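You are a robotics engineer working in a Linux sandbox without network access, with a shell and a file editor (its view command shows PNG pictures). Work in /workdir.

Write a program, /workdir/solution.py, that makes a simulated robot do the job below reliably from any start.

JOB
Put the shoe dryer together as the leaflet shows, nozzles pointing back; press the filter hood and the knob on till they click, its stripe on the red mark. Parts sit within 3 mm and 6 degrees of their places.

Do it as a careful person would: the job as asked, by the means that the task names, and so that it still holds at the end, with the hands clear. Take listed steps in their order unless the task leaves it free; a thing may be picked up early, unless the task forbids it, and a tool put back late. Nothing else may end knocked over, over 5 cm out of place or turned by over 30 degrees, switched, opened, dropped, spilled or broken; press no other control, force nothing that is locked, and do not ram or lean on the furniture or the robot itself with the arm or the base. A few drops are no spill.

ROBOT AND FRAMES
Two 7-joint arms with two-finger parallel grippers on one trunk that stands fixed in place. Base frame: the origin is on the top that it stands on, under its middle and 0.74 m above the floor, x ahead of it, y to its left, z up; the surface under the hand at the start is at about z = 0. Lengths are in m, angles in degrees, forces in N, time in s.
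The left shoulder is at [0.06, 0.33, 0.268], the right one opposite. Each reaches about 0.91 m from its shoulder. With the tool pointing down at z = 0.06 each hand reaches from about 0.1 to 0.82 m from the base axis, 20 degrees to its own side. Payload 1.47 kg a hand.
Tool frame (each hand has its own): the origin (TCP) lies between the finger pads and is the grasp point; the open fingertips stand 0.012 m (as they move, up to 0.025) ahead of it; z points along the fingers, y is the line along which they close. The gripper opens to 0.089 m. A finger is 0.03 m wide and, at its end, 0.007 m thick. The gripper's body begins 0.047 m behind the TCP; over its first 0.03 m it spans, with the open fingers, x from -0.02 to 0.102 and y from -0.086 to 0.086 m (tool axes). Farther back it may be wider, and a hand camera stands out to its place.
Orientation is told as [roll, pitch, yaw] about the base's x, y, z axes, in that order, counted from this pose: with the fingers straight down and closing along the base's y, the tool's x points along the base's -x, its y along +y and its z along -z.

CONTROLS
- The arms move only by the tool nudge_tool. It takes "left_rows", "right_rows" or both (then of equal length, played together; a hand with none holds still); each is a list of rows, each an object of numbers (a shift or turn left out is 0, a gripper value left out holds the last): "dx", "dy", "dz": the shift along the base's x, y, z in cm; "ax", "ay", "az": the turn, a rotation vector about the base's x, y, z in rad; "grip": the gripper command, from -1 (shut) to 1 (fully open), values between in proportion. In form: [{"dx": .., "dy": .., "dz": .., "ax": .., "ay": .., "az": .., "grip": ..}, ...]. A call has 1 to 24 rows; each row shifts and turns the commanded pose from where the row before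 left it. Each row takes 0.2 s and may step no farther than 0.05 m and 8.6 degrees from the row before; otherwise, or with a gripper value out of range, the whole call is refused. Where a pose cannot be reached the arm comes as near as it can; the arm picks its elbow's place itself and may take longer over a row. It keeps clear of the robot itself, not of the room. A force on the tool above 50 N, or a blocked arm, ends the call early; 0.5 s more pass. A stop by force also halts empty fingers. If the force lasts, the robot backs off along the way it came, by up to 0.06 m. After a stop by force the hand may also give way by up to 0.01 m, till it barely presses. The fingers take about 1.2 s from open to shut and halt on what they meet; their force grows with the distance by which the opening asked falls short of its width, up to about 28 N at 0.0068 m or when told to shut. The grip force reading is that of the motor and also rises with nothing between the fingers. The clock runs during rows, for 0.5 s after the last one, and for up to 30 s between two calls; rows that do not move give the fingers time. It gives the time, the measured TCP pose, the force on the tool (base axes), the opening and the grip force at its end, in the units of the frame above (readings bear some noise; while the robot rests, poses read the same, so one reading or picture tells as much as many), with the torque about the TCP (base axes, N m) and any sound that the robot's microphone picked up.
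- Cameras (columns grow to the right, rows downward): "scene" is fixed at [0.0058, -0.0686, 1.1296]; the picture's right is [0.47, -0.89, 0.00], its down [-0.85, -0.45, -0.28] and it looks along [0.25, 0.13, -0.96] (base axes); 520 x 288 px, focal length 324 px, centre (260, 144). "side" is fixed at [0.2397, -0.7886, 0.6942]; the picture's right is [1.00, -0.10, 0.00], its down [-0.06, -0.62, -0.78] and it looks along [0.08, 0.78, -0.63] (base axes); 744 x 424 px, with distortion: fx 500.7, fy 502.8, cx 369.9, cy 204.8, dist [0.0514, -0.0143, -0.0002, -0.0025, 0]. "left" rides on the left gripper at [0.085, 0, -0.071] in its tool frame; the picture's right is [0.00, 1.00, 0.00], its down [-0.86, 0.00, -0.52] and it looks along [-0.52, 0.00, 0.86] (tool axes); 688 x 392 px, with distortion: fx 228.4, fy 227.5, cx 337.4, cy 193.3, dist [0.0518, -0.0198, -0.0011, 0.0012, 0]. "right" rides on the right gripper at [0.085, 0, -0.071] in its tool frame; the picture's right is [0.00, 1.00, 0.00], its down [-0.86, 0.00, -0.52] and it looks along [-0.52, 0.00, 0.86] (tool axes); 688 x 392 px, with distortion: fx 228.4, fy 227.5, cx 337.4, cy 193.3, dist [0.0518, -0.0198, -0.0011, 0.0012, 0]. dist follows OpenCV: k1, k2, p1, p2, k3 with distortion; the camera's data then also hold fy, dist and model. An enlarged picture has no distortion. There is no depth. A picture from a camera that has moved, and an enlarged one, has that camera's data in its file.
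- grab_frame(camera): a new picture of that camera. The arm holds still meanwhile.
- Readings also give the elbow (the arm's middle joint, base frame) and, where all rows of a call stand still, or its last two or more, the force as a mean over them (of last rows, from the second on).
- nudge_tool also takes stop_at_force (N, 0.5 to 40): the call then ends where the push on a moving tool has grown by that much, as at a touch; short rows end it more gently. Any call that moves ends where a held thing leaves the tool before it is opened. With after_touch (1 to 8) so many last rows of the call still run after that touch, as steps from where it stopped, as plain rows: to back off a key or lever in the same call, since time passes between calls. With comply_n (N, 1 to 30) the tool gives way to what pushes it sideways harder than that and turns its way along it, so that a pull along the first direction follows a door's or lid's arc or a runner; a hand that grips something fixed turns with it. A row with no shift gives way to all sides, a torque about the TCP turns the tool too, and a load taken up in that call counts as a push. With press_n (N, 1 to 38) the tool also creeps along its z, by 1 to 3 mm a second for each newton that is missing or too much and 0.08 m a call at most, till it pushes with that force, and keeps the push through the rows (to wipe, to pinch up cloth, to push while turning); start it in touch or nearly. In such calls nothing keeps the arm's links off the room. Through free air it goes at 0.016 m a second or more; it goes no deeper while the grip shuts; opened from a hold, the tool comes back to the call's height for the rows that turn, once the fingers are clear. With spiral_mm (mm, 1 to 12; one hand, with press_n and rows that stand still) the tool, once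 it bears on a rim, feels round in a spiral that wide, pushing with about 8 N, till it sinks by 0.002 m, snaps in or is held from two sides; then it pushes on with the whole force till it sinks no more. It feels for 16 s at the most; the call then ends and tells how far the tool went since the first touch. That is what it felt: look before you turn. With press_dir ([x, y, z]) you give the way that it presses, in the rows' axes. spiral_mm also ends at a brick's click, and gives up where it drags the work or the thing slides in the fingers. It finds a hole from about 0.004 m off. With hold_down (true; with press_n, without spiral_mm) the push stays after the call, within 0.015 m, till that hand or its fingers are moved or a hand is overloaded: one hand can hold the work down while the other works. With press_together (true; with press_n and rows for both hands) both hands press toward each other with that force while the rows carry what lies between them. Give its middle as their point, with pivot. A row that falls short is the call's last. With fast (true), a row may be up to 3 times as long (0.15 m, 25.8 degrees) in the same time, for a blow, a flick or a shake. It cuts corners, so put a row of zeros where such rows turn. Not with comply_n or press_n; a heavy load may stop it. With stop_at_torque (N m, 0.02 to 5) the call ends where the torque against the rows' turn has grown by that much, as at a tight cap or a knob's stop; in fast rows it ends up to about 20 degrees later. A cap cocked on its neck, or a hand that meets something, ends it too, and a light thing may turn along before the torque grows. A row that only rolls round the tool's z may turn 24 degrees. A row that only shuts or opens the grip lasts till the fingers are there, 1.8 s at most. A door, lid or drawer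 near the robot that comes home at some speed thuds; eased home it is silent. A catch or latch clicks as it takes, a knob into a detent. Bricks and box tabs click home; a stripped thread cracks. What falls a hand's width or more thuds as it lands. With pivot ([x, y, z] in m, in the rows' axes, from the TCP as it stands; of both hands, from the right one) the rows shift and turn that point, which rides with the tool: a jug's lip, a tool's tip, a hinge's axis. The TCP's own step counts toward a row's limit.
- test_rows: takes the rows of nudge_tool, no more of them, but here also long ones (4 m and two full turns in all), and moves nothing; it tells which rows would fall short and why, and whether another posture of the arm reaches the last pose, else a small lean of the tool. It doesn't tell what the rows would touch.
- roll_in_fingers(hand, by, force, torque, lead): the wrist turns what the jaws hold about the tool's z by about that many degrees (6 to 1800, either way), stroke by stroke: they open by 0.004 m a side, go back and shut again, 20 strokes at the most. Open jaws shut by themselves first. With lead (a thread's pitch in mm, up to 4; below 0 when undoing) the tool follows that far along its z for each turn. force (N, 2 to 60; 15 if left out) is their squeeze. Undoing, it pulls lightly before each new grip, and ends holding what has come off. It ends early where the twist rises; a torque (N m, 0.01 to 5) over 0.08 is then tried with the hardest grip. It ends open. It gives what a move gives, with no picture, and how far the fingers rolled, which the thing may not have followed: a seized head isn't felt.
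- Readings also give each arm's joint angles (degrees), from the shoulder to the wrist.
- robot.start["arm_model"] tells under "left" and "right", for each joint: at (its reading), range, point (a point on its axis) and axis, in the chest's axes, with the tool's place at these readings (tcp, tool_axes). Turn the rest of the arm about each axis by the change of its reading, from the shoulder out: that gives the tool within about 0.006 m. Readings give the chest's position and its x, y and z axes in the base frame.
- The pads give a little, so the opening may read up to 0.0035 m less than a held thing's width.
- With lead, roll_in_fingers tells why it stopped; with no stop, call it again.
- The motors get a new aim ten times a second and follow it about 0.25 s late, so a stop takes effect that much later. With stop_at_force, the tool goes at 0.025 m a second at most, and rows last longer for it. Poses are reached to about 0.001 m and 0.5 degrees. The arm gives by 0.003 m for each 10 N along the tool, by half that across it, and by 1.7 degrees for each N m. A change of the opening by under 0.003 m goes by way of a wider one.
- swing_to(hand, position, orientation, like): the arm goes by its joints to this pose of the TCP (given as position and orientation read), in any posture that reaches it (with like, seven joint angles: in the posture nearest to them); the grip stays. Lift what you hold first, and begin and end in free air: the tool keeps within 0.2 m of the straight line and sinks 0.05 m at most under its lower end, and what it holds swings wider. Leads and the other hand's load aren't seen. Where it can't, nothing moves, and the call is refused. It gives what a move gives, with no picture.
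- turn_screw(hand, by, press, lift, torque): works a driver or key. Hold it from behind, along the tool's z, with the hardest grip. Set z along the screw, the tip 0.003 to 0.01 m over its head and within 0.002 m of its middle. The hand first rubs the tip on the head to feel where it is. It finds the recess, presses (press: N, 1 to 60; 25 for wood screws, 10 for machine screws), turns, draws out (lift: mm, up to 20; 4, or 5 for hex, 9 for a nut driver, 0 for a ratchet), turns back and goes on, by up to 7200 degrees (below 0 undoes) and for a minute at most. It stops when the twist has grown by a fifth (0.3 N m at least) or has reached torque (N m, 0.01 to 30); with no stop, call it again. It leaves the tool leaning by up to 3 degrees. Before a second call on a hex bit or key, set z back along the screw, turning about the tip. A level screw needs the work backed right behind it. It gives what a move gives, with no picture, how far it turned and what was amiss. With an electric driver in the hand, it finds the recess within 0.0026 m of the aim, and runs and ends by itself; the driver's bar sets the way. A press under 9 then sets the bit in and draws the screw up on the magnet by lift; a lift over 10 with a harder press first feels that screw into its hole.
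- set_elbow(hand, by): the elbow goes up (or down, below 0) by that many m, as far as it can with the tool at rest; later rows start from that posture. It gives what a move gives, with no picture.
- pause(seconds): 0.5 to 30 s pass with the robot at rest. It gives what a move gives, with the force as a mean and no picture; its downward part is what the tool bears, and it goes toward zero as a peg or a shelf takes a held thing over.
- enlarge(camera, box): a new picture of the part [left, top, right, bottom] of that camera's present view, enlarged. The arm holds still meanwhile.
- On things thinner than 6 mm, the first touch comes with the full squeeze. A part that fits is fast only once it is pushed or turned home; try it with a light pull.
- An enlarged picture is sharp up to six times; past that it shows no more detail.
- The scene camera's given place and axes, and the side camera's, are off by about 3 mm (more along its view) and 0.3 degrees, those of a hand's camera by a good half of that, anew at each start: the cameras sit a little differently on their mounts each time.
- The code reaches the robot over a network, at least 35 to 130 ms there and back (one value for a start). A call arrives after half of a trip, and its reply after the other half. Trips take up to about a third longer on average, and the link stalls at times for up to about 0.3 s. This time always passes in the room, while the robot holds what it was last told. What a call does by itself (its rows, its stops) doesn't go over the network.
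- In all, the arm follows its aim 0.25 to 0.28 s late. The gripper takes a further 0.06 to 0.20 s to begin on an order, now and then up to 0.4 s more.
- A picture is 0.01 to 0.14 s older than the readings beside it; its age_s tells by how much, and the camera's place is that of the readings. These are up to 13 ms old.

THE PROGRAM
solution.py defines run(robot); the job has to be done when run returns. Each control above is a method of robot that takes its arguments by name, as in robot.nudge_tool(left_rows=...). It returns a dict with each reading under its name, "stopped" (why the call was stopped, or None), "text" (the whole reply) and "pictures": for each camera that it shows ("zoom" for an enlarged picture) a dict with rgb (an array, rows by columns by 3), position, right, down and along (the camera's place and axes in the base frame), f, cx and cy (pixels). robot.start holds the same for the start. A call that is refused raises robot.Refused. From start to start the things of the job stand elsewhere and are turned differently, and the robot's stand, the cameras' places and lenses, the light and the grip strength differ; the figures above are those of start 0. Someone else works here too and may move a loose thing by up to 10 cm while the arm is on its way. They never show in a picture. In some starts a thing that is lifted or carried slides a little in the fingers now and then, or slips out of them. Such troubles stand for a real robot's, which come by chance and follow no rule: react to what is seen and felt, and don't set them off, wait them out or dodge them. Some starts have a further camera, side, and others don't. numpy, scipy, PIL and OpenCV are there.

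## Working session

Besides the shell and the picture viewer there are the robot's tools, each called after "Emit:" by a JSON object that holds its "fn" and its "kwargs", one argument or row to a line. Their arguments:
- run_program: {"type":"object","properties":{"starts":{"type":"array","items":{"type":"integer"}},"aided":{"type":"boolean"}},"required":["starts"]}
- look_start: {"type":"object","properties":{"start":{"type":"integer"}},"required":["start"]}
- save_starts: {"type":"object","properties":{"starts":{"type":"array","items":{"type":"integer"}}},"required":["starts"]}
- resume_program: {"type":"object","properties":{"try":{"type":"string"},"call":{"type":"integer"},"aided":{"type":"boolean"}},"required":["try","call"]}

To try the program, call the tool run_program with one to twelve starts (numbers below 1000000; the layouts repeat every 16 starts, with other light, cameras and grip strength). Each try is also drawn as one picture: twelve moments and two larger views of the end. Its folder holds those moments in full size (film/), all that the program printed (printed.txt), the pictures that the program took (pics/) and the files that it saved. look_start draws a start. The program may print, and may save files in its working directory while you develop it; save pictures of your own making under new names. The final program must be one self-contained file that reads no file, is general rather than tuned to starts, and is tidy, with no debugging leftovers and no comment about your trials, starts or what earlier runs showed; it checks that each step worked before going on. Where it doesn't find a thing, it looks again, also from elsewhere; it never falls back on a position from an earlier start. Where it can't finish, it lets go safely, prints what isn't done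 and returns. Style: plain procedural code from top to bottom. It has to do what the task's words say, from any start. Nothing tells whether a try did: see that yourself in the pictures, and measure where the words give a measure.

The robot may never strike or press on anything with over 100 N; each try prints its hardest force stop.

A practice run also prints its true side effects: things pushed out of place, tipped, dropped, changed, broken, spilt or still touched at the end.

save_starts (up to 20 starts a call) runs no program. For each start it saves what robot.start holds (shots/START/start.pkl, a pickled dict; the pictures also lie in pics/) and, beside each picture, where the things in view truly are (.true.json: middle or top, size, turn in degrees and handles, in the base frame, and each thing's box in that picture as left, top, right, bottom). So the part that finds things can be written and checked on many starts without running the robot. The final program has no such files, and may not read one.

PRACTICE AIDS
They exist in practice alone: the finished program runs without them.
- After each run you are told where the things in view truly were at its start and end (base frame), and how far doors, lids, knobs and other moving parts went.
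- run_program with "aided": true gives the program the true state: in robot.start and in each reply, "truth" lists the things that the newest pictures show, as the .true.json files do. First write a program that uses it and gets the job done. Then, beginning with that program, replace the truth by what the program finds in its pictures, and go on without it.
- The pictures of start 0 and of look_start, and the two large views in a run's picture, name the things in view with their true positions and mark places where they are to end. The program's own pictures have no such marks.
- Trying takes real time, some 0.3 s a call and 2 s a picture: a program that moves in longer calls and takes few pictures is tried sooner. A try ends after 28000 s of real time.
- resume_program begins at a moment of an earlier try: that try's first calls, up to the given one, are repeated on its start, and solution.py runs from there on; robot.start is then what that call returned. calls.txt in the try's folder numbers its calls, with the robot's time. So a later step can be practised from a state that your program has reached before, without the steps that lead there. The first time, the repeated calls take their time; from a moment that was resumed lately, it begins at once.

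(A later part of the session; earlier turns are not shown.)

```bash
cd /workdir && cat src/a_models.py src/b_arm.py
```

```text
"""Put the shoe dryer together.

The hand cameras survey the table, and the outline of each part is fitted to their pictures. Then, in the
leaflet's order, each part is looked at, picked up, measured in the fingers, set into its place and checked.
Lengths are in mm, angles in degrees, and poses are 4 x 4 matrices in the base frame.
"""
from types import SimpleNamespace

import cv2
import numpy as np
from numpy.linalg import inv, norm
from scipy.spatial import ConvexHull
from scipy.spatial.transform import Rotation

S = SimpleNamespace()  # the robot, its latest readings and what is known of the table
SIDE = {"left": 1, "right": -1}


class Trouble(Exception):
    """A step didn't work."""


# ---------------------------------------------------------------- poses

def turn(axis, degrees):
    return Rotation.from_rotvec(np.multiply.outer(degrees, np.eye(3)["xyz".index(axis)]), degrees=True).as_matrix()


def pose(position=(0, 0, 0), rotation=np.eye(3)):
    T = np.eye(4)
    T[:3, :3], T[:3, 3] = rotation, position
    return T


def level(x, y, z=0, yaw=0):
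    return pose((x, y, z), turn("z", yaw))


def pointing_down(yaw, pitch=0):
    return turn("z", yaw) @ turn("y", pitch + 180)


def raised(T, by):
    return level(0, 0, by) @ T


def twist(x):
    """The pose for a shift and a rotation vector, given as six numbers."""
    return pose(x[:3], Rotation.from_rotvec(x[3:6], degrees=True).as_matrix())


def moved(T, points):
    return np.asarray(points, float) @ T[:3, :3].T + T[:3, 3]


def apart(A, B):
    """The shift and the rotation vector that lead from pose A to pose B."""
    return B[:3, 3] - A[:3, 3], Rotation.from_matrix(B[:3, :3] @ A[:3, :3].T).as_rotvec(degrees=True)


def unit(v):
    return v / np.maximum(norm(v, axis=-1, keepdims=True), 1e-9)


# ---------------------------------------------------------------- the shapes of the parts

# How red, green and blue change across an edge, from outside to inside. ANY stands for any change.
LIGHT, DARK, ANY = (0.3, 0.4, 0.3), (-0.3, -0.4, -0.3), (0, 0, 0)
RED, TEAL, PURPLE, YELLOW, PALE = (1, -1, 0), (-1, 0.5, 0.5), (0.2, -1, 0.8), (0.5, 0.5, -1), (0, 0, 1)


def ring(width, length, radius, z, x=0, y=0):
    """A level rectangle with rounded corners."""
    radius = min(radius, width / 2 - 0.02, length / 2 - 0.02)
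    angle = np.radians(np.add.outer([0, 90, 180, 270], np.linspace(0, 90, 7))).ravel()
    return np.c_[x + np.repeat([1, -1, -1, 1], 7) * (width / 2 - radius) + radius * np.cos(angle),
                 y + np.repeat([1, 1, -1, -1], 7) * (length / 2 - radius) + radius * np.sin(angle), np.full(28, z)]


def disc(radius, z, x=0, y=0):
    return ring(2 * radius, 2 * radius, radius, z, x, y)


def bar(width, length, z, x=0, y=0):
    return np.array([[1, 1, 0], [-1, 1, 0], [-1, -1, 0], [1, -1, 0]]) * [width / 2, length / 2, 0] + [x, y, z]


def mark(corners, colour, facing=(0, 0, 1), scale=0):
    """The edges of a patch, each as start, end, its two faces' normals, colour and the pixels a mm it takes to see it."""
    rest = np.tile([*facing, *np.negative(facing), *colour, scale], (len(corners), 1))
    return np.c_[corners, np.roll(corners, -1, 0), rest]


def outline(rings, colour):
    """The edges of the body through these rings. One shows where its first face is seen and its second is not."""
    here = np.array(rings)
    ahead = np.roll(here, -1, 1)
    sides = unit(np.cross(ahead[1:] - here[:-1], here[1:] - ahead[:-1]))
    ends = unit(np.cross(here, ahead).sum(1, keepdims=True)).repeat(here.shape[1], 1)
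    faces = np.concatenate([-ends[:1], sides, ends[-1:]])
    around = np.concatenate([here, ahead, faces[1:], faces[:-1]], 2)
    along = np.concatenate([here[:-1], here[1:], np.roll(sides, 1, 1), sides], 2)
    edges = np.concatenate([around, along]).reshape(-1, 12)
    edges = np.r_[edges, edges[:, [3, 4, 5, 0, 1, 2, 9, 10, 11, 6, 7, 8]]]
    return np.c_[edges, np.tile([*colour, 0], (len(edges), 1))]


def convex(points):
    middle = points.mean(0)
    return SimpleNamespace(points=points, planes=np.unique(ConvexHull(points).equations.round(4), axis=0),
                           middle=middle, radius=norm(points - middle, axis=1).max())


def shape(name, bodies, edges, **more):
    """A kind of thing: convex pieces that fill it, and points 1.5 mm apart along its edges."""
    edges = np.concatenate(edges)
    step = edges[:, 3:6] - edges[:, :3]
    counts = np.round(norm(step, axis=1) / 1.5 + 0.3).astype(int)
    which = np.repeat(np.arange(len(edges)), counts)
    share = np.concatenate([(np.arange(n) + 0.5) / n for n in counts if n])[:, None]
    pieces = [convex(np.concatenate(rings[i:i + 2])) for rings in bodies for i in range(len(rings) - 1)
              if abs(rings[i + 1][:, 2].mean() - rings[i][:, 2].mean()) > 0.1]
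    corners = np.concatenate([piece.points for piece in pieces])
    return SimpleNamespace(name=name, pieces=pieces, corners=corners, middle=(corners.min(0) + corners.max(0)) / 2,
                           points=edges[which, :3] + share * step[which], tangents=unit(step[which]),
                           front=edges[which, 6:9], back=edges[which, 9:12], colours=edges[which, 12:15],
                           scales=edges[which, 15], **more)


DECK = 56
TRAY, WELL, DIAL = (-88, -42), (12, -42), (95, -42)
SOCKETS = [(-117, 40), (-39, 40), (39, 40), (117, 40)]


def base_shape():
    body = [ring(308.4, 162.6, 21.4, 4), ring(308.4, 162.6, 21.4, 53.8), ring(305, 159.2, 19.7, DECK)]
    bodies, edges = [body], [outline(body, DARK), mark(moved(level(*DIAL), bar(2.7, 7.8, DECK, 0, 21.2)), RED)]
    edges += [mark(moved(level(*DIAL, 0, -30 * i), bar(1.3, 4.3, DECK, 0, 19.4)), LIGHT) for i in range(1, 10)]
    collars = [(TRAY, 76.2, 46.3, 8.1, 1.8, 66), (WELL, 33.2, 33.2, 16.6, 2.1, 72)]
    for at, width, length, radius, wall, top in collars + [(at, 40.8, 54.8, 16.5, 1.55, 76) for at in SOCKETS]:
        bodies.append([ring(width, length, radius, z, *at) for z in (DECK, top)])
        edges += [mark(bodies[-1][1], LIGHT), mark(ring(width - 2 * wall, length - 2 * wall, radius - wall, top, *at), DARK)]
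    return shape("base", bodies, edges, symmetry=360)


def filter_shape():
    body = [ring(69.8, 39.8, 4.9, z) for z in (0, 20.2)]
    pleats = [mark(bar(3.0, 31.7, 20.4, 4.84 * i), PALE, scale=1) for i in range(-6, 7)]
    return shape("filter", [body], [outline(body, YELLOW)] + pleats, symmetry=180, entry=10,
                 grips=[(0, 40, 0, 11.5, 0), (90, 70, 0, 11.5, 1.5)])


def hood_shape():
    body = [ring(83, 53, 11.5, 0), ring(83, 53, 11.5, 23.4), ring(80.1, 50.1, 10, 24.9)]
    slots = [mark(bar(3.64, 34, 25, 7.5 * i), DARK) for i in range(-4, 5)]
    return shape("filter hood", [body], [outline(body, ANY)] + slots, symmetry=180, entry=20,
                 grips=[(0, 53, 0, 6, 0), (90, 83, 0, 6, 6)])


def cartridge_shape():
    body = [disc(12.5, 0), disc(12.5, 32.5), disc(10.9, 32.51), disc(10.9, 39.5)]
    return shape("cartridge", [body], [outline(body, PURPLE)], symmetry=30, entry=16,
                 grips=[(yaw, 25, 0, 19, 0) for yaw in range(0, 180, 30)])


def knob_shape():
    body = [disc(15.9, 0), disc(15.9, 16.8), disc(15.2, 17.8)]
    return shape("knob", [body], [outline(body, RED), mark(bar(2.53, 10.56, 18.4, 0, 8.3), PALE)],
                 symmetry=360, entry=10, grips=[(yaw, 34, 0, 3.5, 0) for yaw in range(0, 180, 15)])


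def tube_shape(name, shoulder):
    body = [ring(34, 48, 13, 0), ring(34, 48, 13, shoulder), ring(28.4, 42.2, 10, shoulder + 0.01),
            ring(28.4, 42.2, 10, shoulder + 11), ring(26.4, 40.2, 9, shoulder + 13.8)]
    return shape(name, [body], [outline(body, ANY), mark(ring(22, 36, 7, shoulder + 14), DARK)],
                 symmetry=180, entry=20, shoulder=shoulder,
                 grips=[(90, 34, 0, shoulder - 28, 0), (0, 48, 0, shoulder - 28, 0.3),
                        (90, 34, 0, shoulder - 14, 1.5), (0, 48, 0, shoulder - 14, 1.8)])


def nozzle_shape():
    """The spout points along y."""
    sections = [(0, 0, 0, 49.4, 35.8, 13.6), (0.1, 29.9, 0, 49.8, 36.3, 14.3), (4.8, 43.5, 22.6, 47.2, 37.4, 14.2),
                (17.8, 56.8, 43.4, 38.7, 40.1, 12), (37.75, 67.7, 63.1, 25, 42.8, 6.5),
                (56, 75, 67, 18.25, 39.2, 4.8), (64, 77.9, 70.1, 13.5, 26.9, 5.1)]
    body = [moved(pose((0, y, z), turn("x", -lean)), ring(width, length, radius, 0))
            for y, z, lean, length, width, radius in sections]
    line = np.array([(0, 2.8, 70.1), (0, 30.7, 80.9), (0, 51.8, 85.35)])
    slots = [mark(np.r_[line + (x + 1, 0, 0), line[::-1] + (x - 1, 0, 0)], (0, -0.5, -0.5), (0, -0.3, 0.95))
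             for x in (-7.04, 0, 7.04)]
    return shape("nozzle", [body], [outline(body, TEAL)] + slots, symmetry=360, entry=14,
                 grips=[(90, 38, 2, 22, 0)])


# symmetry: the smallest turn that leaves a part as it was; entry: how far it slides in or on;
# grips: the closing direction, the width there, the place along y, the fingertips' height and a cost.
BASE, FILTER, HOOD, CARTRIDGE, KNOB = base_shape(), filter_shape(), hood_shape(), cartridge_shape(), knob_shape()
LONG_TUBE, SHORT_TUBE, NOZZLE = tube_shape("long tube", 125), tube_shape("short tube", 75), nozzle_shape()
COLUMN = SimpleNamespace(pieces=[convex(np.r_[disc(66, 0), disc(66, 330)])])
POST = SimpleNamespace(pieces=[convex(np.r_[disc(52, 0), disc(52, 100)]),
                               convex(np.r_[bar(200, 70, 95, -28), bar(200, 70, 135, -28)]),
                               convex(np.r_[bar(130, 56, 135, -37), bar(130, 56, 900, -37)])])


# ---------------------------------------------------------------- the shape of the hand

FULL_OPENING = 88.8


def tips_ahead(opening):
    """How far the fingertips stand ahead of the TCP: the fingers swing on links."""
    return np.sqrt(55 ** 2 - (opening / 2 - 9) ** 2) - 30


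def finger_boxes(narrow, wide):
    """The room that the fingers and their links take between two openings, as opposite corners."""
    boxes = []
    for side in (1, -1):
        for near, far, thick in ((0, 10, 7), (10, 38, 14), (38, 46, 21), (46, 57, 35), (57, 100, 50)):
            inner = narrow / 2 if near < 38 else narrow / 2 - 2 * (near - 38)
            boxes.append([(-15, side * inner, tips_ahead(wide) - far),
                          (15, side * min(wide / 2 + thick, 88), tips_ahead(narrow) - near)])
    return boxes


PALM = [(-25, -54, -100), (32, 54, -45)]
HAND_BOXES = [PALM, [(-40, -54, -250), (40, 54, -100)], [(-58, -20, -122), (-30, 20, -78)],
              [(72, -23, -98), (112, 23, -60)], [(32, -10, -125), (80, 10, -85)]]


def box_points(box, spacing):
    """Points all over a box's surface."""
    lines = [np.linspace(a, b, int(abs(b - a) / spacing) + 2) for a, b in zip(*box)]
    points = np.stack(np.meshgrid(*lines), -1).reshape(-1, 3)
    return points[(np.isclose(points, box[0]) | np.isclose(points, box[1])).any(1)]


def finger_pieces(width):
    return [convex(box_points(box, 1000)) for box in finger_boxes(width, width) + [PALM]]


def hand_points(narrow, wide):
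    return np.concatenate([box_points(box, 8) for box in finger_boxes(narrow, wide)]
                          + [box_points(box, 14) for box in HAND_BOXES])


# ---------------------------------------------------------------- the arms

JOINT_RANGE = np.array([[-175, 175], [-116, 118], [-175, 175], [-3, 181], [-175, 175], [-95, 178], [-175, 175]])
UPPER_ARM, FOREARM, WRIST = np.array([52.5, 0, 293]), np.array([-77.6, 0, 342.5]), np.array([-76, 0, 246.8])
TRAVEL_HEIGHT = 420


def shoulder(hand):
    return np.array([60, 330 * SIDE[hand], 268])


def command(name, **arguments):
    reply = getattr(S.robot, name)(**arguments)
    if "left_position" in reply:
        S.readings = reply
    dev_call(name, arguments, reply)  #dev
    return reply


def tool(hand):
    lean = Rotation.from_euler("xyz", S.readings[hand + "_orientation"], degrees=True).as_matrix()
    return pose(1000 * np.array(S.readings[hand + "_position"]), lean @ pointing_down(0))


def opening(hand):
    return 1000 * S.readings[hand + "_opening"]


def joints(hand):
    return np.array(S.readings[hand + "_joint angles"], float)


def tool_at(hand, angles):
    """The tool's pose at these joint angles."""
    q = np.array(angles)
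    q[::2] *= -SIDE[hand]
    upper = turn("z", q[0]) @ turn("y", q[1]) @ turn("z", q[2])
    fore = upper @ turn("y", q[3])
    wrist = fore @ turn("z", q[4]) @ turn("y", q[5])
    return pose(shoulder(hand) + upper @ UPPER_ARM + fore @ FOREARM + wrist @ WRIST, wrist @ turn("z", q[6] - 180))


def postures(hand, T):
    """The joint angles that reach a pose, and how awkward each set is, the easiest first."""
    q7 = np.tile(np.arange(-174.0, 175, 3), 2)
    branch = np.repeat([1, -1], len(q7) // 2)
    wrist = T[:3, :3] @ turn("z", 180 - q7)
    reach = T[:3, 3] - wrist @ WRIST - shoulder(hand)
    bend = ((reach ** 2).sum(1) - UPPER_ARM @ UPPER_ARM - FOREARM @ FOREARM) / (2 * norm(UPPER_ARM) * norm(FOREARM))
    q4 = np.degrees(np.arccos(bend.clip(-1, 1)) + np.arctan2(*UPPER_ARM[::2]) - np.arctan2(*FOREARM[::2]))
    in_fore, in_wrist = turn("y", -q4) @ UPPER_ARM + FOREARM, np.einsum("nji,nj->ni", wrist, reach)
    slope = in_fore[:, 2] / np.hypot(in_wrist[:, 0], in_wrist[:, 2])
    q6 = np.degrees(branch * np.arccos(slope.clip(-1, 1)) - np.arctan2(in_wrist[:, 0], in_wrist[:, 2]))
    across = np.einsum("nij,nj->ni", turn("y", q6), in_wrist)
    q5 = np.degrees(np.arctan2(0, in_fore[:, 0]) - np.arctan2(across[:, 1], across[:, 0]))
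    upper = wrist @ turn("y", -q6) @ turn("z", -q5) @ turn("y", -q4)
    q1, q2, q3 = np.degrees([np.arctan2(upper[:, 1, 2], upper[:, 0, 2]), np.arccos(upper[:, 2, 2].clip(-1, 1)),
                             np.arctan2(upper[:, 2, 1], -upper[:, 2, 0])])
    q = np.r_[np.c_[q1, q2, q3, q4, q5, q6, q7], np.c_[q1 + 180, -q2, q3 + 180, q4, q5, q6, q7]]
    q[:, ::2] = (180 - SIDE[hand] * q[:, ::2]) % 360 - 180
    q[:, 5] = (q[:, 5] + 135) % 360 - 135
    room = np.minimum(q - JOINT_RANGE[:, 0], JOINT_RANGE[:, 1] - q).min(1)
    cost = ((q[:, [2, 4]] / 70) ** 2).sum(1) + (np.maximum(0, 15 - room) / 8) ** 2 + (q[:, 0] / 200) ** 2
    cost[(room < 2) | np.tile((abs(bend) > 0.97) | (abs(slope) > 1), 2)] = np.inf
    order = np.argsort(cost)[:np.isfinite(cost).sum()]
    return q[order], cost[order]


def nearest_posture(hand, T, like):
    q, cost = postures(hand, T)
    return q[np.argmin(norm(q - like, axis=1) / 30 + cost)] if len(q) else None


def rows_between(A, B, step):
    """Rows that lead straight from one pose to another, in steps of at most this length."""
    shift, spin = apart(A, B)
    count = int(max(norm(shift) / step, norm(spin) / 6)) + 1
    values = np.r_[shift / 10, np.radians(spin)] / count
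    return [dict(zip(("dx", "dy", "dz", "ax", "ay", "az"), values.tolist()))] * count


def glide(hand, T, step=30, touch=None):
    """Move straight to a pose and come to rest. Tells whether nothing stopped the hand."""
    rows = rows_between(tool(hand), T, step) + [{"dz": 0}] * 3
    guard = {"stop_at_force": touch} if touch else {}
    for first in range(0, len(rows), 24):
        if command("nudge_tool", **{hand + "_rows": rows[first:first + 24]}, **guard)["stopped"]:
            return False
    return True


def swing(hand, T, like=None):
    """Go to a pose by the joints and come to rest. Tells whether the hand got there."""
    if like is None:
        q = postures(hand, T)[0]
        if not len(q):
            return False
        like = q[0]
    lean = Rotation.from_matrix(T[:3, :3] @ pointing_down(0).T).as_euler("xyz", degrees=True)
    try:
        reply = command("swing_to", hand=hand, position=(T[:3, 3] / 1000).tolist(), orientation=lean.tolist(),
                        like=like.tolist())
    except S.robot.Refused as refusal:
        log("swing refused", refusal)  #dev
        return False
    command("pause", seconds=0.6)
    return not reply["stopped"] and norm(apart(tool(hand), T)[0]) < 10


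def set_opening(hand, width):
    grip = float(np.clip(2 * width / FULL_OPENING - 1, -1, 1))
    command("nudge_tool", **{hand + "_rows": [{"grip": grip}] + [{"dz": 0}] * 3})


def rise(hand, height):
    """Go straight up to this height, unless the hand is there already."""
    here = tool(hand)
    return here[2, 3] > height - 5 or glide(hand, raised(here, height - here[2, 3]))


def parking(hand):
    return pose((280, 450 * SIDE[hand], TRAVEL_HEIGHT), pointing_down(180))
```

```bash
cd /workdir && cat src/c_eyes.py src/d_search.py
```

```text
# ---------------------------------------------------------------- pictures

def camera_pose(picture):
    return pose(1000 * np.array(picture["position"]), np.c_[picture["right"], picture["down"], picture["along"]])


def take_shot(hand, around=None):
    """An undistorted picture from a hand: its whole view, or the part of it that shows these points."""
    lens = S.robot.start["pictures"][hand]
    size = np.array(lens["rgb"].shape[1::-1])
    middle, half = size / 2, size / 2
    if around is not None:
        seen = moved(inv(tool(hand) @ S.mount[hand]), around)
        pixels = (lens["f"] * seen[:, :2] / np.maximum(seen[:, 2:], 20) + (lens["cx"], lens["cy"])).clip(0, size)
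        half = size * np.clip((np.ptp(pixels, axis=0) / size).max() * 1.05, 1 / 6, 1) / 2
        middle = np.clip((pixels.min(0) + pixels.max(0)) / 2, half, size - half)
    box = np.r_[middle - half, middle + half].round().astype(int).tolist()
    picture = command("enlarge", camera=hand, box=box)["pictures"]["zoom"]
    shot = SimpleNamespace(hand=hand, rgb=picture["rgb"], camera=camera_pose(picture), f=picture["f"],
                           centre=np.array([picture["cx"], picture["cy"]]) - 0.5, tool=tool(hand),
                           fingers=finger_pieces(opening(hand)), smooth={})
    shot.opening = opening(hand); dev_shot(shot)  #dev
    return shot


def surroundings(T, kind, margin):
    """The corners of a box around a thing."""
    return moved(T, box_points((kind.corners.min(0) - margin, kind.corners.max(0) + margin), 1000))


def eye(shot):
    """Where the camera truly was, with the error of its mount taken out."""
    return shot.camera @ S.mount_error[shot.hand]


def project(shot, points):
    seen = moved(inv(eye(shot)), points)
    return shot.centre + shot.f * seen[..., :2] / np.maximum(seen[..., 2:], 1)


def colours_at(shot, pixels, blur):
    blur = round(4 * blur) / 4
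    if blur not in shot.smooth:
        shot.smooth[blur] = cv2.GaussianBlur(shot.rgb.astype(np.float32), (0, 0), blur)
    return cv2.remap(shot.smooth[blur], pixels.astype(np.float32), None, cv2.INTER_LINEAR, None, cv2.BORDER_REPLICATE)


def viewpoint(hand, target, distance, yaw, pitch):
    """The tool pose that puts a point in the middle of the hand's picture."""
    camera = pose(rotation=pointing_down(yaw, pitch)) @ S.mount[hand]
    return pose(target - camera[:3, 3] - distance * camera[:3, 2], pointing_down(yaw, pitch))


# ---------------------------------------------------------------- fitting a shape to pictures

def hidden(pieces, T, shot, points, margin):
    """Which points lie behind these convex pieces, grown by a margin and set at pose T."""
    start = moved(inv(T), eye(shot)[:3, 3])
    rays = moved(inv(T), points) - start
    result = np.zeros(len(points), bool)
    for piece in pieces:
        share = np.clip(rays @ (piece.middle - start) / (rays ** 2).sum(1), 0, 1)
        near = norm(start + share[:, None] * rays - piece.middle, axis=1) < piece.radius + margin
        if near.any():
            slope = rays[near] @ piece.planes[:, :3].T + 1e-9
            crossing = (margin - piece.planes @ np.r_[start, 1]) / slope
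            result[near] |= np.where(slope < 0, crossing, 0).max(1) < np.where(slope > 0, crossing, 1).min(1).clip(max=1)
    return result


def seen_edges(shot, kind, T, others):
    """The edge points of a thing that a picture shows, with their pixels and outward directions."""
    sight = moved(inv(T), eye(shot)[:3, 3]) - kind.points
    index = np.flatnonzero(((kind.front * sight).sum(1) > 0) & ((kind.back * sight).sum(1) < 0))
    points = moved(T, kind.points[index])
    pixels = project(shot, points)
    scale = shot.f / moved(inv(eye(shot)), points)[:, 2]
    shown = ((pixels > 4) & (pixels < np.array(shot.rgb.shape[1::-1]) - 5)).all(1) & (scale > kind.scales[index])
    for pieces, at, margin in [(shot.fingers, shot.tool, 1.5), (kind.pieces, T, -0.6)] + [
            (other.kind.pieces, other.pose, 1) for other in others]:
        shown[shown] = ~hidden(pieces, at, shot, points[shown], margin)
    index, points, pixels, scale = index[shown], points[shown], pixels[shown], scale[shown]
    along = unit(project(shot, points + 0.1 * kind.tangents[index] @ T[:3, :3].T) - pixels)
    return SimpleNamespace(count=len(index), points=points, pixels=pixels, along=along, scale=scale,
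                           outward=along @ [[0, 1], [-1, 0]], colours=kind.colours[index])


def likeness(shots, kind, T, others):
    """How well the pictures' edges run along a thing's edges, from about 0 to 1, and how many points tell."""
    marks = [np.zeros(0)]
    for shot in shots:
        edges = seen_edges(shot, kind, T, others)
        if edges.count:
            blur = max(0.75, 0.4 * np.median(edges.scale))
            steps = blur * np.stack([edges.outward, -edges.outward, edges.along, -edges.along], 1)
            around = colours_at(shot, edges.pixels[:, None] + steps, blur)
            across, along = around[:, 1] - around[:, 0], around[:, 3] - around[:, 2]
            a, b = (across * edges.colours).sum(1), (along * edges.colours).sum(1)
            a2, b2 = (across ** 2).mean(1), (along ** 2).mean(1)
            marks.append(np.where(edges.colours.any(1), a * abs(a) / (a * a + b * b + 30), (a2 - b2) / (a2 + b2 + 30)))
    marks = np.concatenate(marks)
    return marks.sum() / (len(marks) + 10), len(marks)


def edge_offsets(shot, edges, reach):
    """How far outward of each edge point the picture's edge lies, and how clear it is."""
    span = max(2.5, reach * np.median(edges.scale))
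    step = max(0.75, span / 8)
    offsets = step * np.arange(-int(span / step) - 2, int(span / step) + 3)
    line = colours_at(shot, edges.pixels[:, None] + offsets[:, None] * edges.outward[:, None], step)
    change = line[:, :-2] - line[:, 2:]
    strength = np.where(edges.colours.any(1)[:, None], (change * edges.colours[:, None]).sum(2), norm(change, axis=2) * 0.6)
    before, here, after = strength[:, :-2], strength[:, 1:-1], strength[:, 2:]
    peaks = np.where((here >= before) & (here > after) & (here > 0), here, 0)
    best = np.arange(edges.count), (np.sqrt(peaks) * np.exp(-(offsets[2:-2] / span) ** 2)).argmax(1)
    between = (before - after)[best] / np.minimum(2 * (before - 2 * here + after)[best], -1e-6)
    return (offsets[2:-2][best[1]] + step * between.clip(-1, 1)) / edges.scale, peaks[best] ** 2 / (peaks[best] ** 2 + 36)


def leverage(frame, points, directions):
    """How far points go along these directions for each mm and degree that a frame moves."""
    R = frame[:3, :3]
    return np.c_[directions @ R, np.radians(np.cross(points - frame[:3, 3], directions) @ R)]


STANDING = (30, 30, 0, 0, 0, 30)


def fit(shots, kind, T, others, reaches, freedom=STANDING, frame=None, calibrate=False):
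    """Move a pose until the thing's edges lie on the pictures' edges, seeking them within each reach in turn.

    freedom tells how far it may well be off, along and about the axes of the frame. With calibrate, the
    mount of the camera that took the pictures is put right as well.
    """
    frame = pose(T[:3, 3]) if frame is None else frame
    spread = np.r_[freedom, np.array([2, 2, 3, 0.3, 0.3, 0.3]) * calibrate]
    total = np.zeros(12)
    for reach in reaches:
        rows = [np.zeros((0, 15))]
        for shot in shots:
            edges = seen_edges(shot, kind, T, others)
            if edges.count:
                offset, clear = edge_offsets(shot, edges, reach)
                slant = -((edges.pixels - shot.centre) * edges.outward).sum(1) / shot.f
                directions = np.c_[edges.outward, slant] @ eye(shot)[:3, :3].T
                rows.append(np.c_[leverage(frame, edges.points, directions), -leverage(eye(shot), edges.points, directions),
                                  offset, clear, np.hypot(0.2, 0.3 / edges.scale)])
        rows = np.concatenate(rows)
        effect, (offset, clear, noise) = rows[:, :12] * spread, rows[:, 12:].T
        x = np.zeros(12)
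        for tolerance in np.geomspace(reach / 2, reach / 6, 5):
            weight = 0.1 * clear / noise ** 2 / (1 + ((offset - effect @ x) / np.maximum(noise, tolerance)) ** 2)
            x = np.linalg.solve((effect.T * weight) @ effect + np.eye(12), effect.T @ (weight * offset) - total)
        total += x
        T = frame @ twist((x * spread)[:6]) @ inv(frame) @ T
        if calibrate:
            S.mount_error[shots[0].hand] = S.mount_error[shots[0].hand] @ twist((x * spread)[6:])
    return T


def fit_standing(shots, kind, T, others, reach):
    """Fit a thing that rests on the table, whichever way it is turned."""
    T = fit(shots, kind, T, others, (reach, reach / 2))
    middle = pose(moved(T, kind.middle))
    turns = (0, 180) if kind is BASE else range(0, kind.symmetry, 12)
    T = max((middle @ level(0, 0, 0, yaw) @ inv(middle) @ T for yaw in turns),
            key=lambda turned: likeness(shots, kind, turned, others)[0])
    return fit(shots, kind, T, others, (reach / 2, 3, 2, 1.5))


# ---------------------------------------------------------------- searching the table

MAP_CORNER, MAP_SIZE = np.array([-200, -900]), np.array([1200, 1800])
TALLEST, NEAR_EDGE = 280, -30


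def map_shape(cell):
    return tuple(MAP_SIZE[::-1] // cell)


def from_above(shot, image, z, cell, outside=0):
    """What an image of a shot holds for each cell of a map at height z."""
    plane = np.array([[cell, 0, MAP_CORNER[0]], [0, cell, MAP_CORNER[1]], [0, 0, z], [0, 0, 1]])
    lens = np.array([[shot.f, 0, shot.centre[0]], [0, shot.f, shot.centre[1]], [0, 0, 1]])
    return cv2.warpPerspective(image.astype(np.float32), lens @ (inv(eye(shot)) @ plane)[:3], map_shape(cell)[::-1],
                               flags=cv2.INTER_NEAREST | cv2.WARP_INVERSE_MAP, borderValue=outside)


def paint(image, points, value):
    """Raise an image to this value within the convex outline of the points."""
    hull = cv2.convexHull(points.round().clip(-5000, 5000).astype(np.int32))
    x, y, width, height = cv2.boundingRect(hull)
    window = image[max(y, 0):max(y + height, 0), max(x, 0):max(x + width, 0)]
    if window.size:
        inside = cv2.fillConvexPoly(np.zeros(window.shape, np.uint8), hull - (max(x, 0), max(y, 0)), 1) > 0
        window[inside] = np.maximum(window[inside], value)


def sort_colours(shot):
    """Note which pixels of a wide picture pass the hand, show the table, or have the colour of each kind of part."""
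    height, width = shot.rgb.shape[:2]
    rays = (np.mgrid[:width:4, :height:4].T + 1.5 - shot.centre) / shot.f
    ends = moved(eye(shot), 200 * np.c_[rays.reshape(-1, 2), np.ones(rays.size // 2)])
    passing = ~hidden(shot.fingers, shot.tool, shot, ends, 3).reshape(rays.shape[:2])
    shot.free = np.kron(passing, np.ones((4, 4), bool))[:height, :width]
    smooth = cv2.GaussianBlur(shot.rgb, (0, 0), 0.8)
    logs = np.log(smooth + np.float32(4))
    tint = np.dstack([logs[..., 0] - logs[..., 1], logs[..., 2] - logs[..., 1], logs[..., 1]])
    u, v = project(shot, np.mgrid[80:500:6, -450:450:6, 0:1].reshape(3, -1).T).astype(int).T
    inside = (u >= 0) & (u < width) & (v >= 0) & (v < height)
    samples = tint[v[inside], u[inside]][shot.free[v[inside], u[inside]]]
    samples = samples[samples[:, 1] < np.percentile(samples[:, 1], 60)]
    red, blue, bright = (tint - np.median(samples, 0)).transpose(2, 0, 1)
    spot = logs[..., 1] - np.log(cv2.medianBlur(smooth[..., 1].copy(), 61) + np.float32(4))

    def ramp(value, none, full):
        return np.clip((value - none) / (full - none), 0, 1)

    shot.table = shot.free & (abs(red - 0.01) < 0.055) & (abs(blue + 0.02) < 0.12) & (bright > -1.1)
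    grey = ramp(red, -0.3, -0.2) * ramp(red, 0.03, -0.02) * ramp(blue, 0.03, 0.11)
    yellow = ramp(abs(red - 0.02), 0.16, 0.08) * ramp(blue, 0.14, 0.07) * ramp(np.maximum(spot, -blue), 0.08, 0.22)
    shot.hues = {"base": grey * ramp(bright, 0.1, -0.3), "filter": yellow, "filter hood": grey * ramp(bright, -1, -0.6),
                 "cartridge": ramp(blue, 0.3, 0.45) * ramp(red, -0.05, 0.05), "knob": ramp(red, 0.12, 0.3) * ramp(blue, 0.4, 0.3),
                 "long tube": grey, "short tube": grey, "nozzle": ramp(red, -0.2, -0.4) * ramp(blue, 0, 0.1)}


def guesses(shots, kind, rest, count, region):
    """Poses on the table where all pictures show a thing's colour inside it and another colour around it.

    rest is how the thing lies; region tells which cells of a 4 mm map come into question.
    """
    corners = moved(rest, kind.corners)
    radius = int(norm(corners[:, :2], axis=1).max() / 4) + 6
    heights = corners[:, 2].max() * np.array([0.2, 0.5, 0.8])
    layers = []
    for z in heights:
        votes = sum(from_above(shot, shot.hues[kind.name] * shot.free, z, 4) for shot in shots)
        layers.append((votes / (sum(from_above(shot, shot.free, z, 4) for shot in shots) + 0.3)) ** 2)
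    grid = 4 * np.mgrid[-radius:radius + 1, -radius:radius + 1].T.reshape(-1, 2)
    yaws = np.arange(0, kind.symmetry if rest[2, 2] > 0.99 else 360, 6 if kind is BASE else 20)
    matches = np.zeros((len(yaws),) + map_shape(4), np.float32)
    for match, yaw in zip(matches, yaws):
        for layer, z in zip(layers, heights):
            points = moved(inv(level(0, 0, 0, yaw) @ rest), np.c_[grid, np.full(len(grid), z)])
            gap = np.min([(points @ p.planes[:, :3].T + p.planes[:, 3]).max(1) for p in kind.pieces], 0)
            within, around = gap < 0.5, (gap > 6) & (gap < 20)
            pattern = within / max(within.sum(), 1) - around / max(around.sum(), 1)
            match += cv2.filter2D(layer, -1, pattern.reshape(2 * radius + 1, -1)) / 3
    best, found = matches.max(0) * region, []
    while len(found) < count and best.max() > 0.1:
        row, column = np.unravel_index(best.argmax(), best.shape)
        found.append(level(*(MAP_CORNER + (4 * column, 4 * row)), 0, yaws[matches[:, row, column].argmax()]) @ rest)
        DEV.match = getattr(DEV, 'match', []) + [best.max()]  #dev
        cv2.circle(best, (int(column), int(row)), max(8, radius // 2), 0, -1)
    return found


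def far_edge(shots):
    """The x at which the table ends and the wall begins."""
    votes = sum(from_above(shot, shot.table, 0, 4) for shot in shots)
    table = votes > 0.4 * sum(from_above(shot, shot.free, 0, 4) for shot in shots)
    share = table[(-600 - MAP_CORNER[1]) // 4:(600 - MAP_CORNER[1]) // 4].mean(0)
    x = MAP_CORNER[0] + 4 * np.arange(len(share))
    return x[(x > 400) & ((share < 0.05) | (x == x[-1]))][0]


def clutter_map(shots, things):
    """A 2 mm map of how high anything else may stand: the room that no line of sight to the table crosses."""
    heights = np.arange(0, TALLEST, 10)
    clear = np.zeros((len(heights),) + map_shape(4), bool)
    for shot in shots:
        known = np.zeros(shot.table.shape, np.float32)
        for thing in things:
            for piece in thing.kind.pieces:
                points = moved(thing.pose, piece.points)
                paint(known, project(shot, points), points[:, 2].max())
        known = cv2.dilate(known, np.ones((7, 7)))
        table = cv2.erode(cv2.medianBlur(shot.table.astype(np.uint8), 3), np.ones((3, 3))) > 0
        ends = np.where(table, 0, np.where((known > 0) & shot.free, known, np.inf))
        for layer, z in zip(clear, heights):
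            layer |= from_above(shot, ends, z, 4, np.inf) <= z
    clutter = np.where(clear, 0, heights[:, None, None] + 10).max(0).astype(np.float32)
    clutter = cv2.resize(clutter, map_shape(2)[::-1], interpolation=cv2.INTER_NEAREST)
    unknown = widened(height_map(things + fixtures()), 14) == 0
    unknown[:, :(NEAR_EDGE - MAP_CORNER[0]) // 2] = False
    footing = cv2.resize(np.uint8(~clear[0]), map_shape(2)[::-1], interpolation=cv2.INTER_NEAREST) * unknown
    return clutter * unknown * widened(cv2.morphologyEx(footing, cv2.MORPH_OPEN, np.ones((10, 10))), 30)


def widened(heights, by):
    return cv2.dilate(heights, cv2.getStructuringElement(cv2.MORPH_ELLIPSE, (by + 1, by + 1)))


def fixtures():
    """The robot's own columns and the post of its head."""
    return [SimpleNamespace(kind=COLUMN, pose=level(*shoulder(hand)[:2])) for hand in SIDE] + [
        SimpleNamespace(kind=POST, pose=level(0, 0))]


def height_map(things):
    """A 2 mm map of how high these things stand."""
    heights = np.zeros(map_shape(2), np.float32)
    for thing in things:
        for piece in thing.kind.pieces:
            points = moved(thing.pose, piece.points)
            paint(heights, (points[:, :2] - MAP_CORNER) / 2, points[:, 2].max())
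    return heights
```

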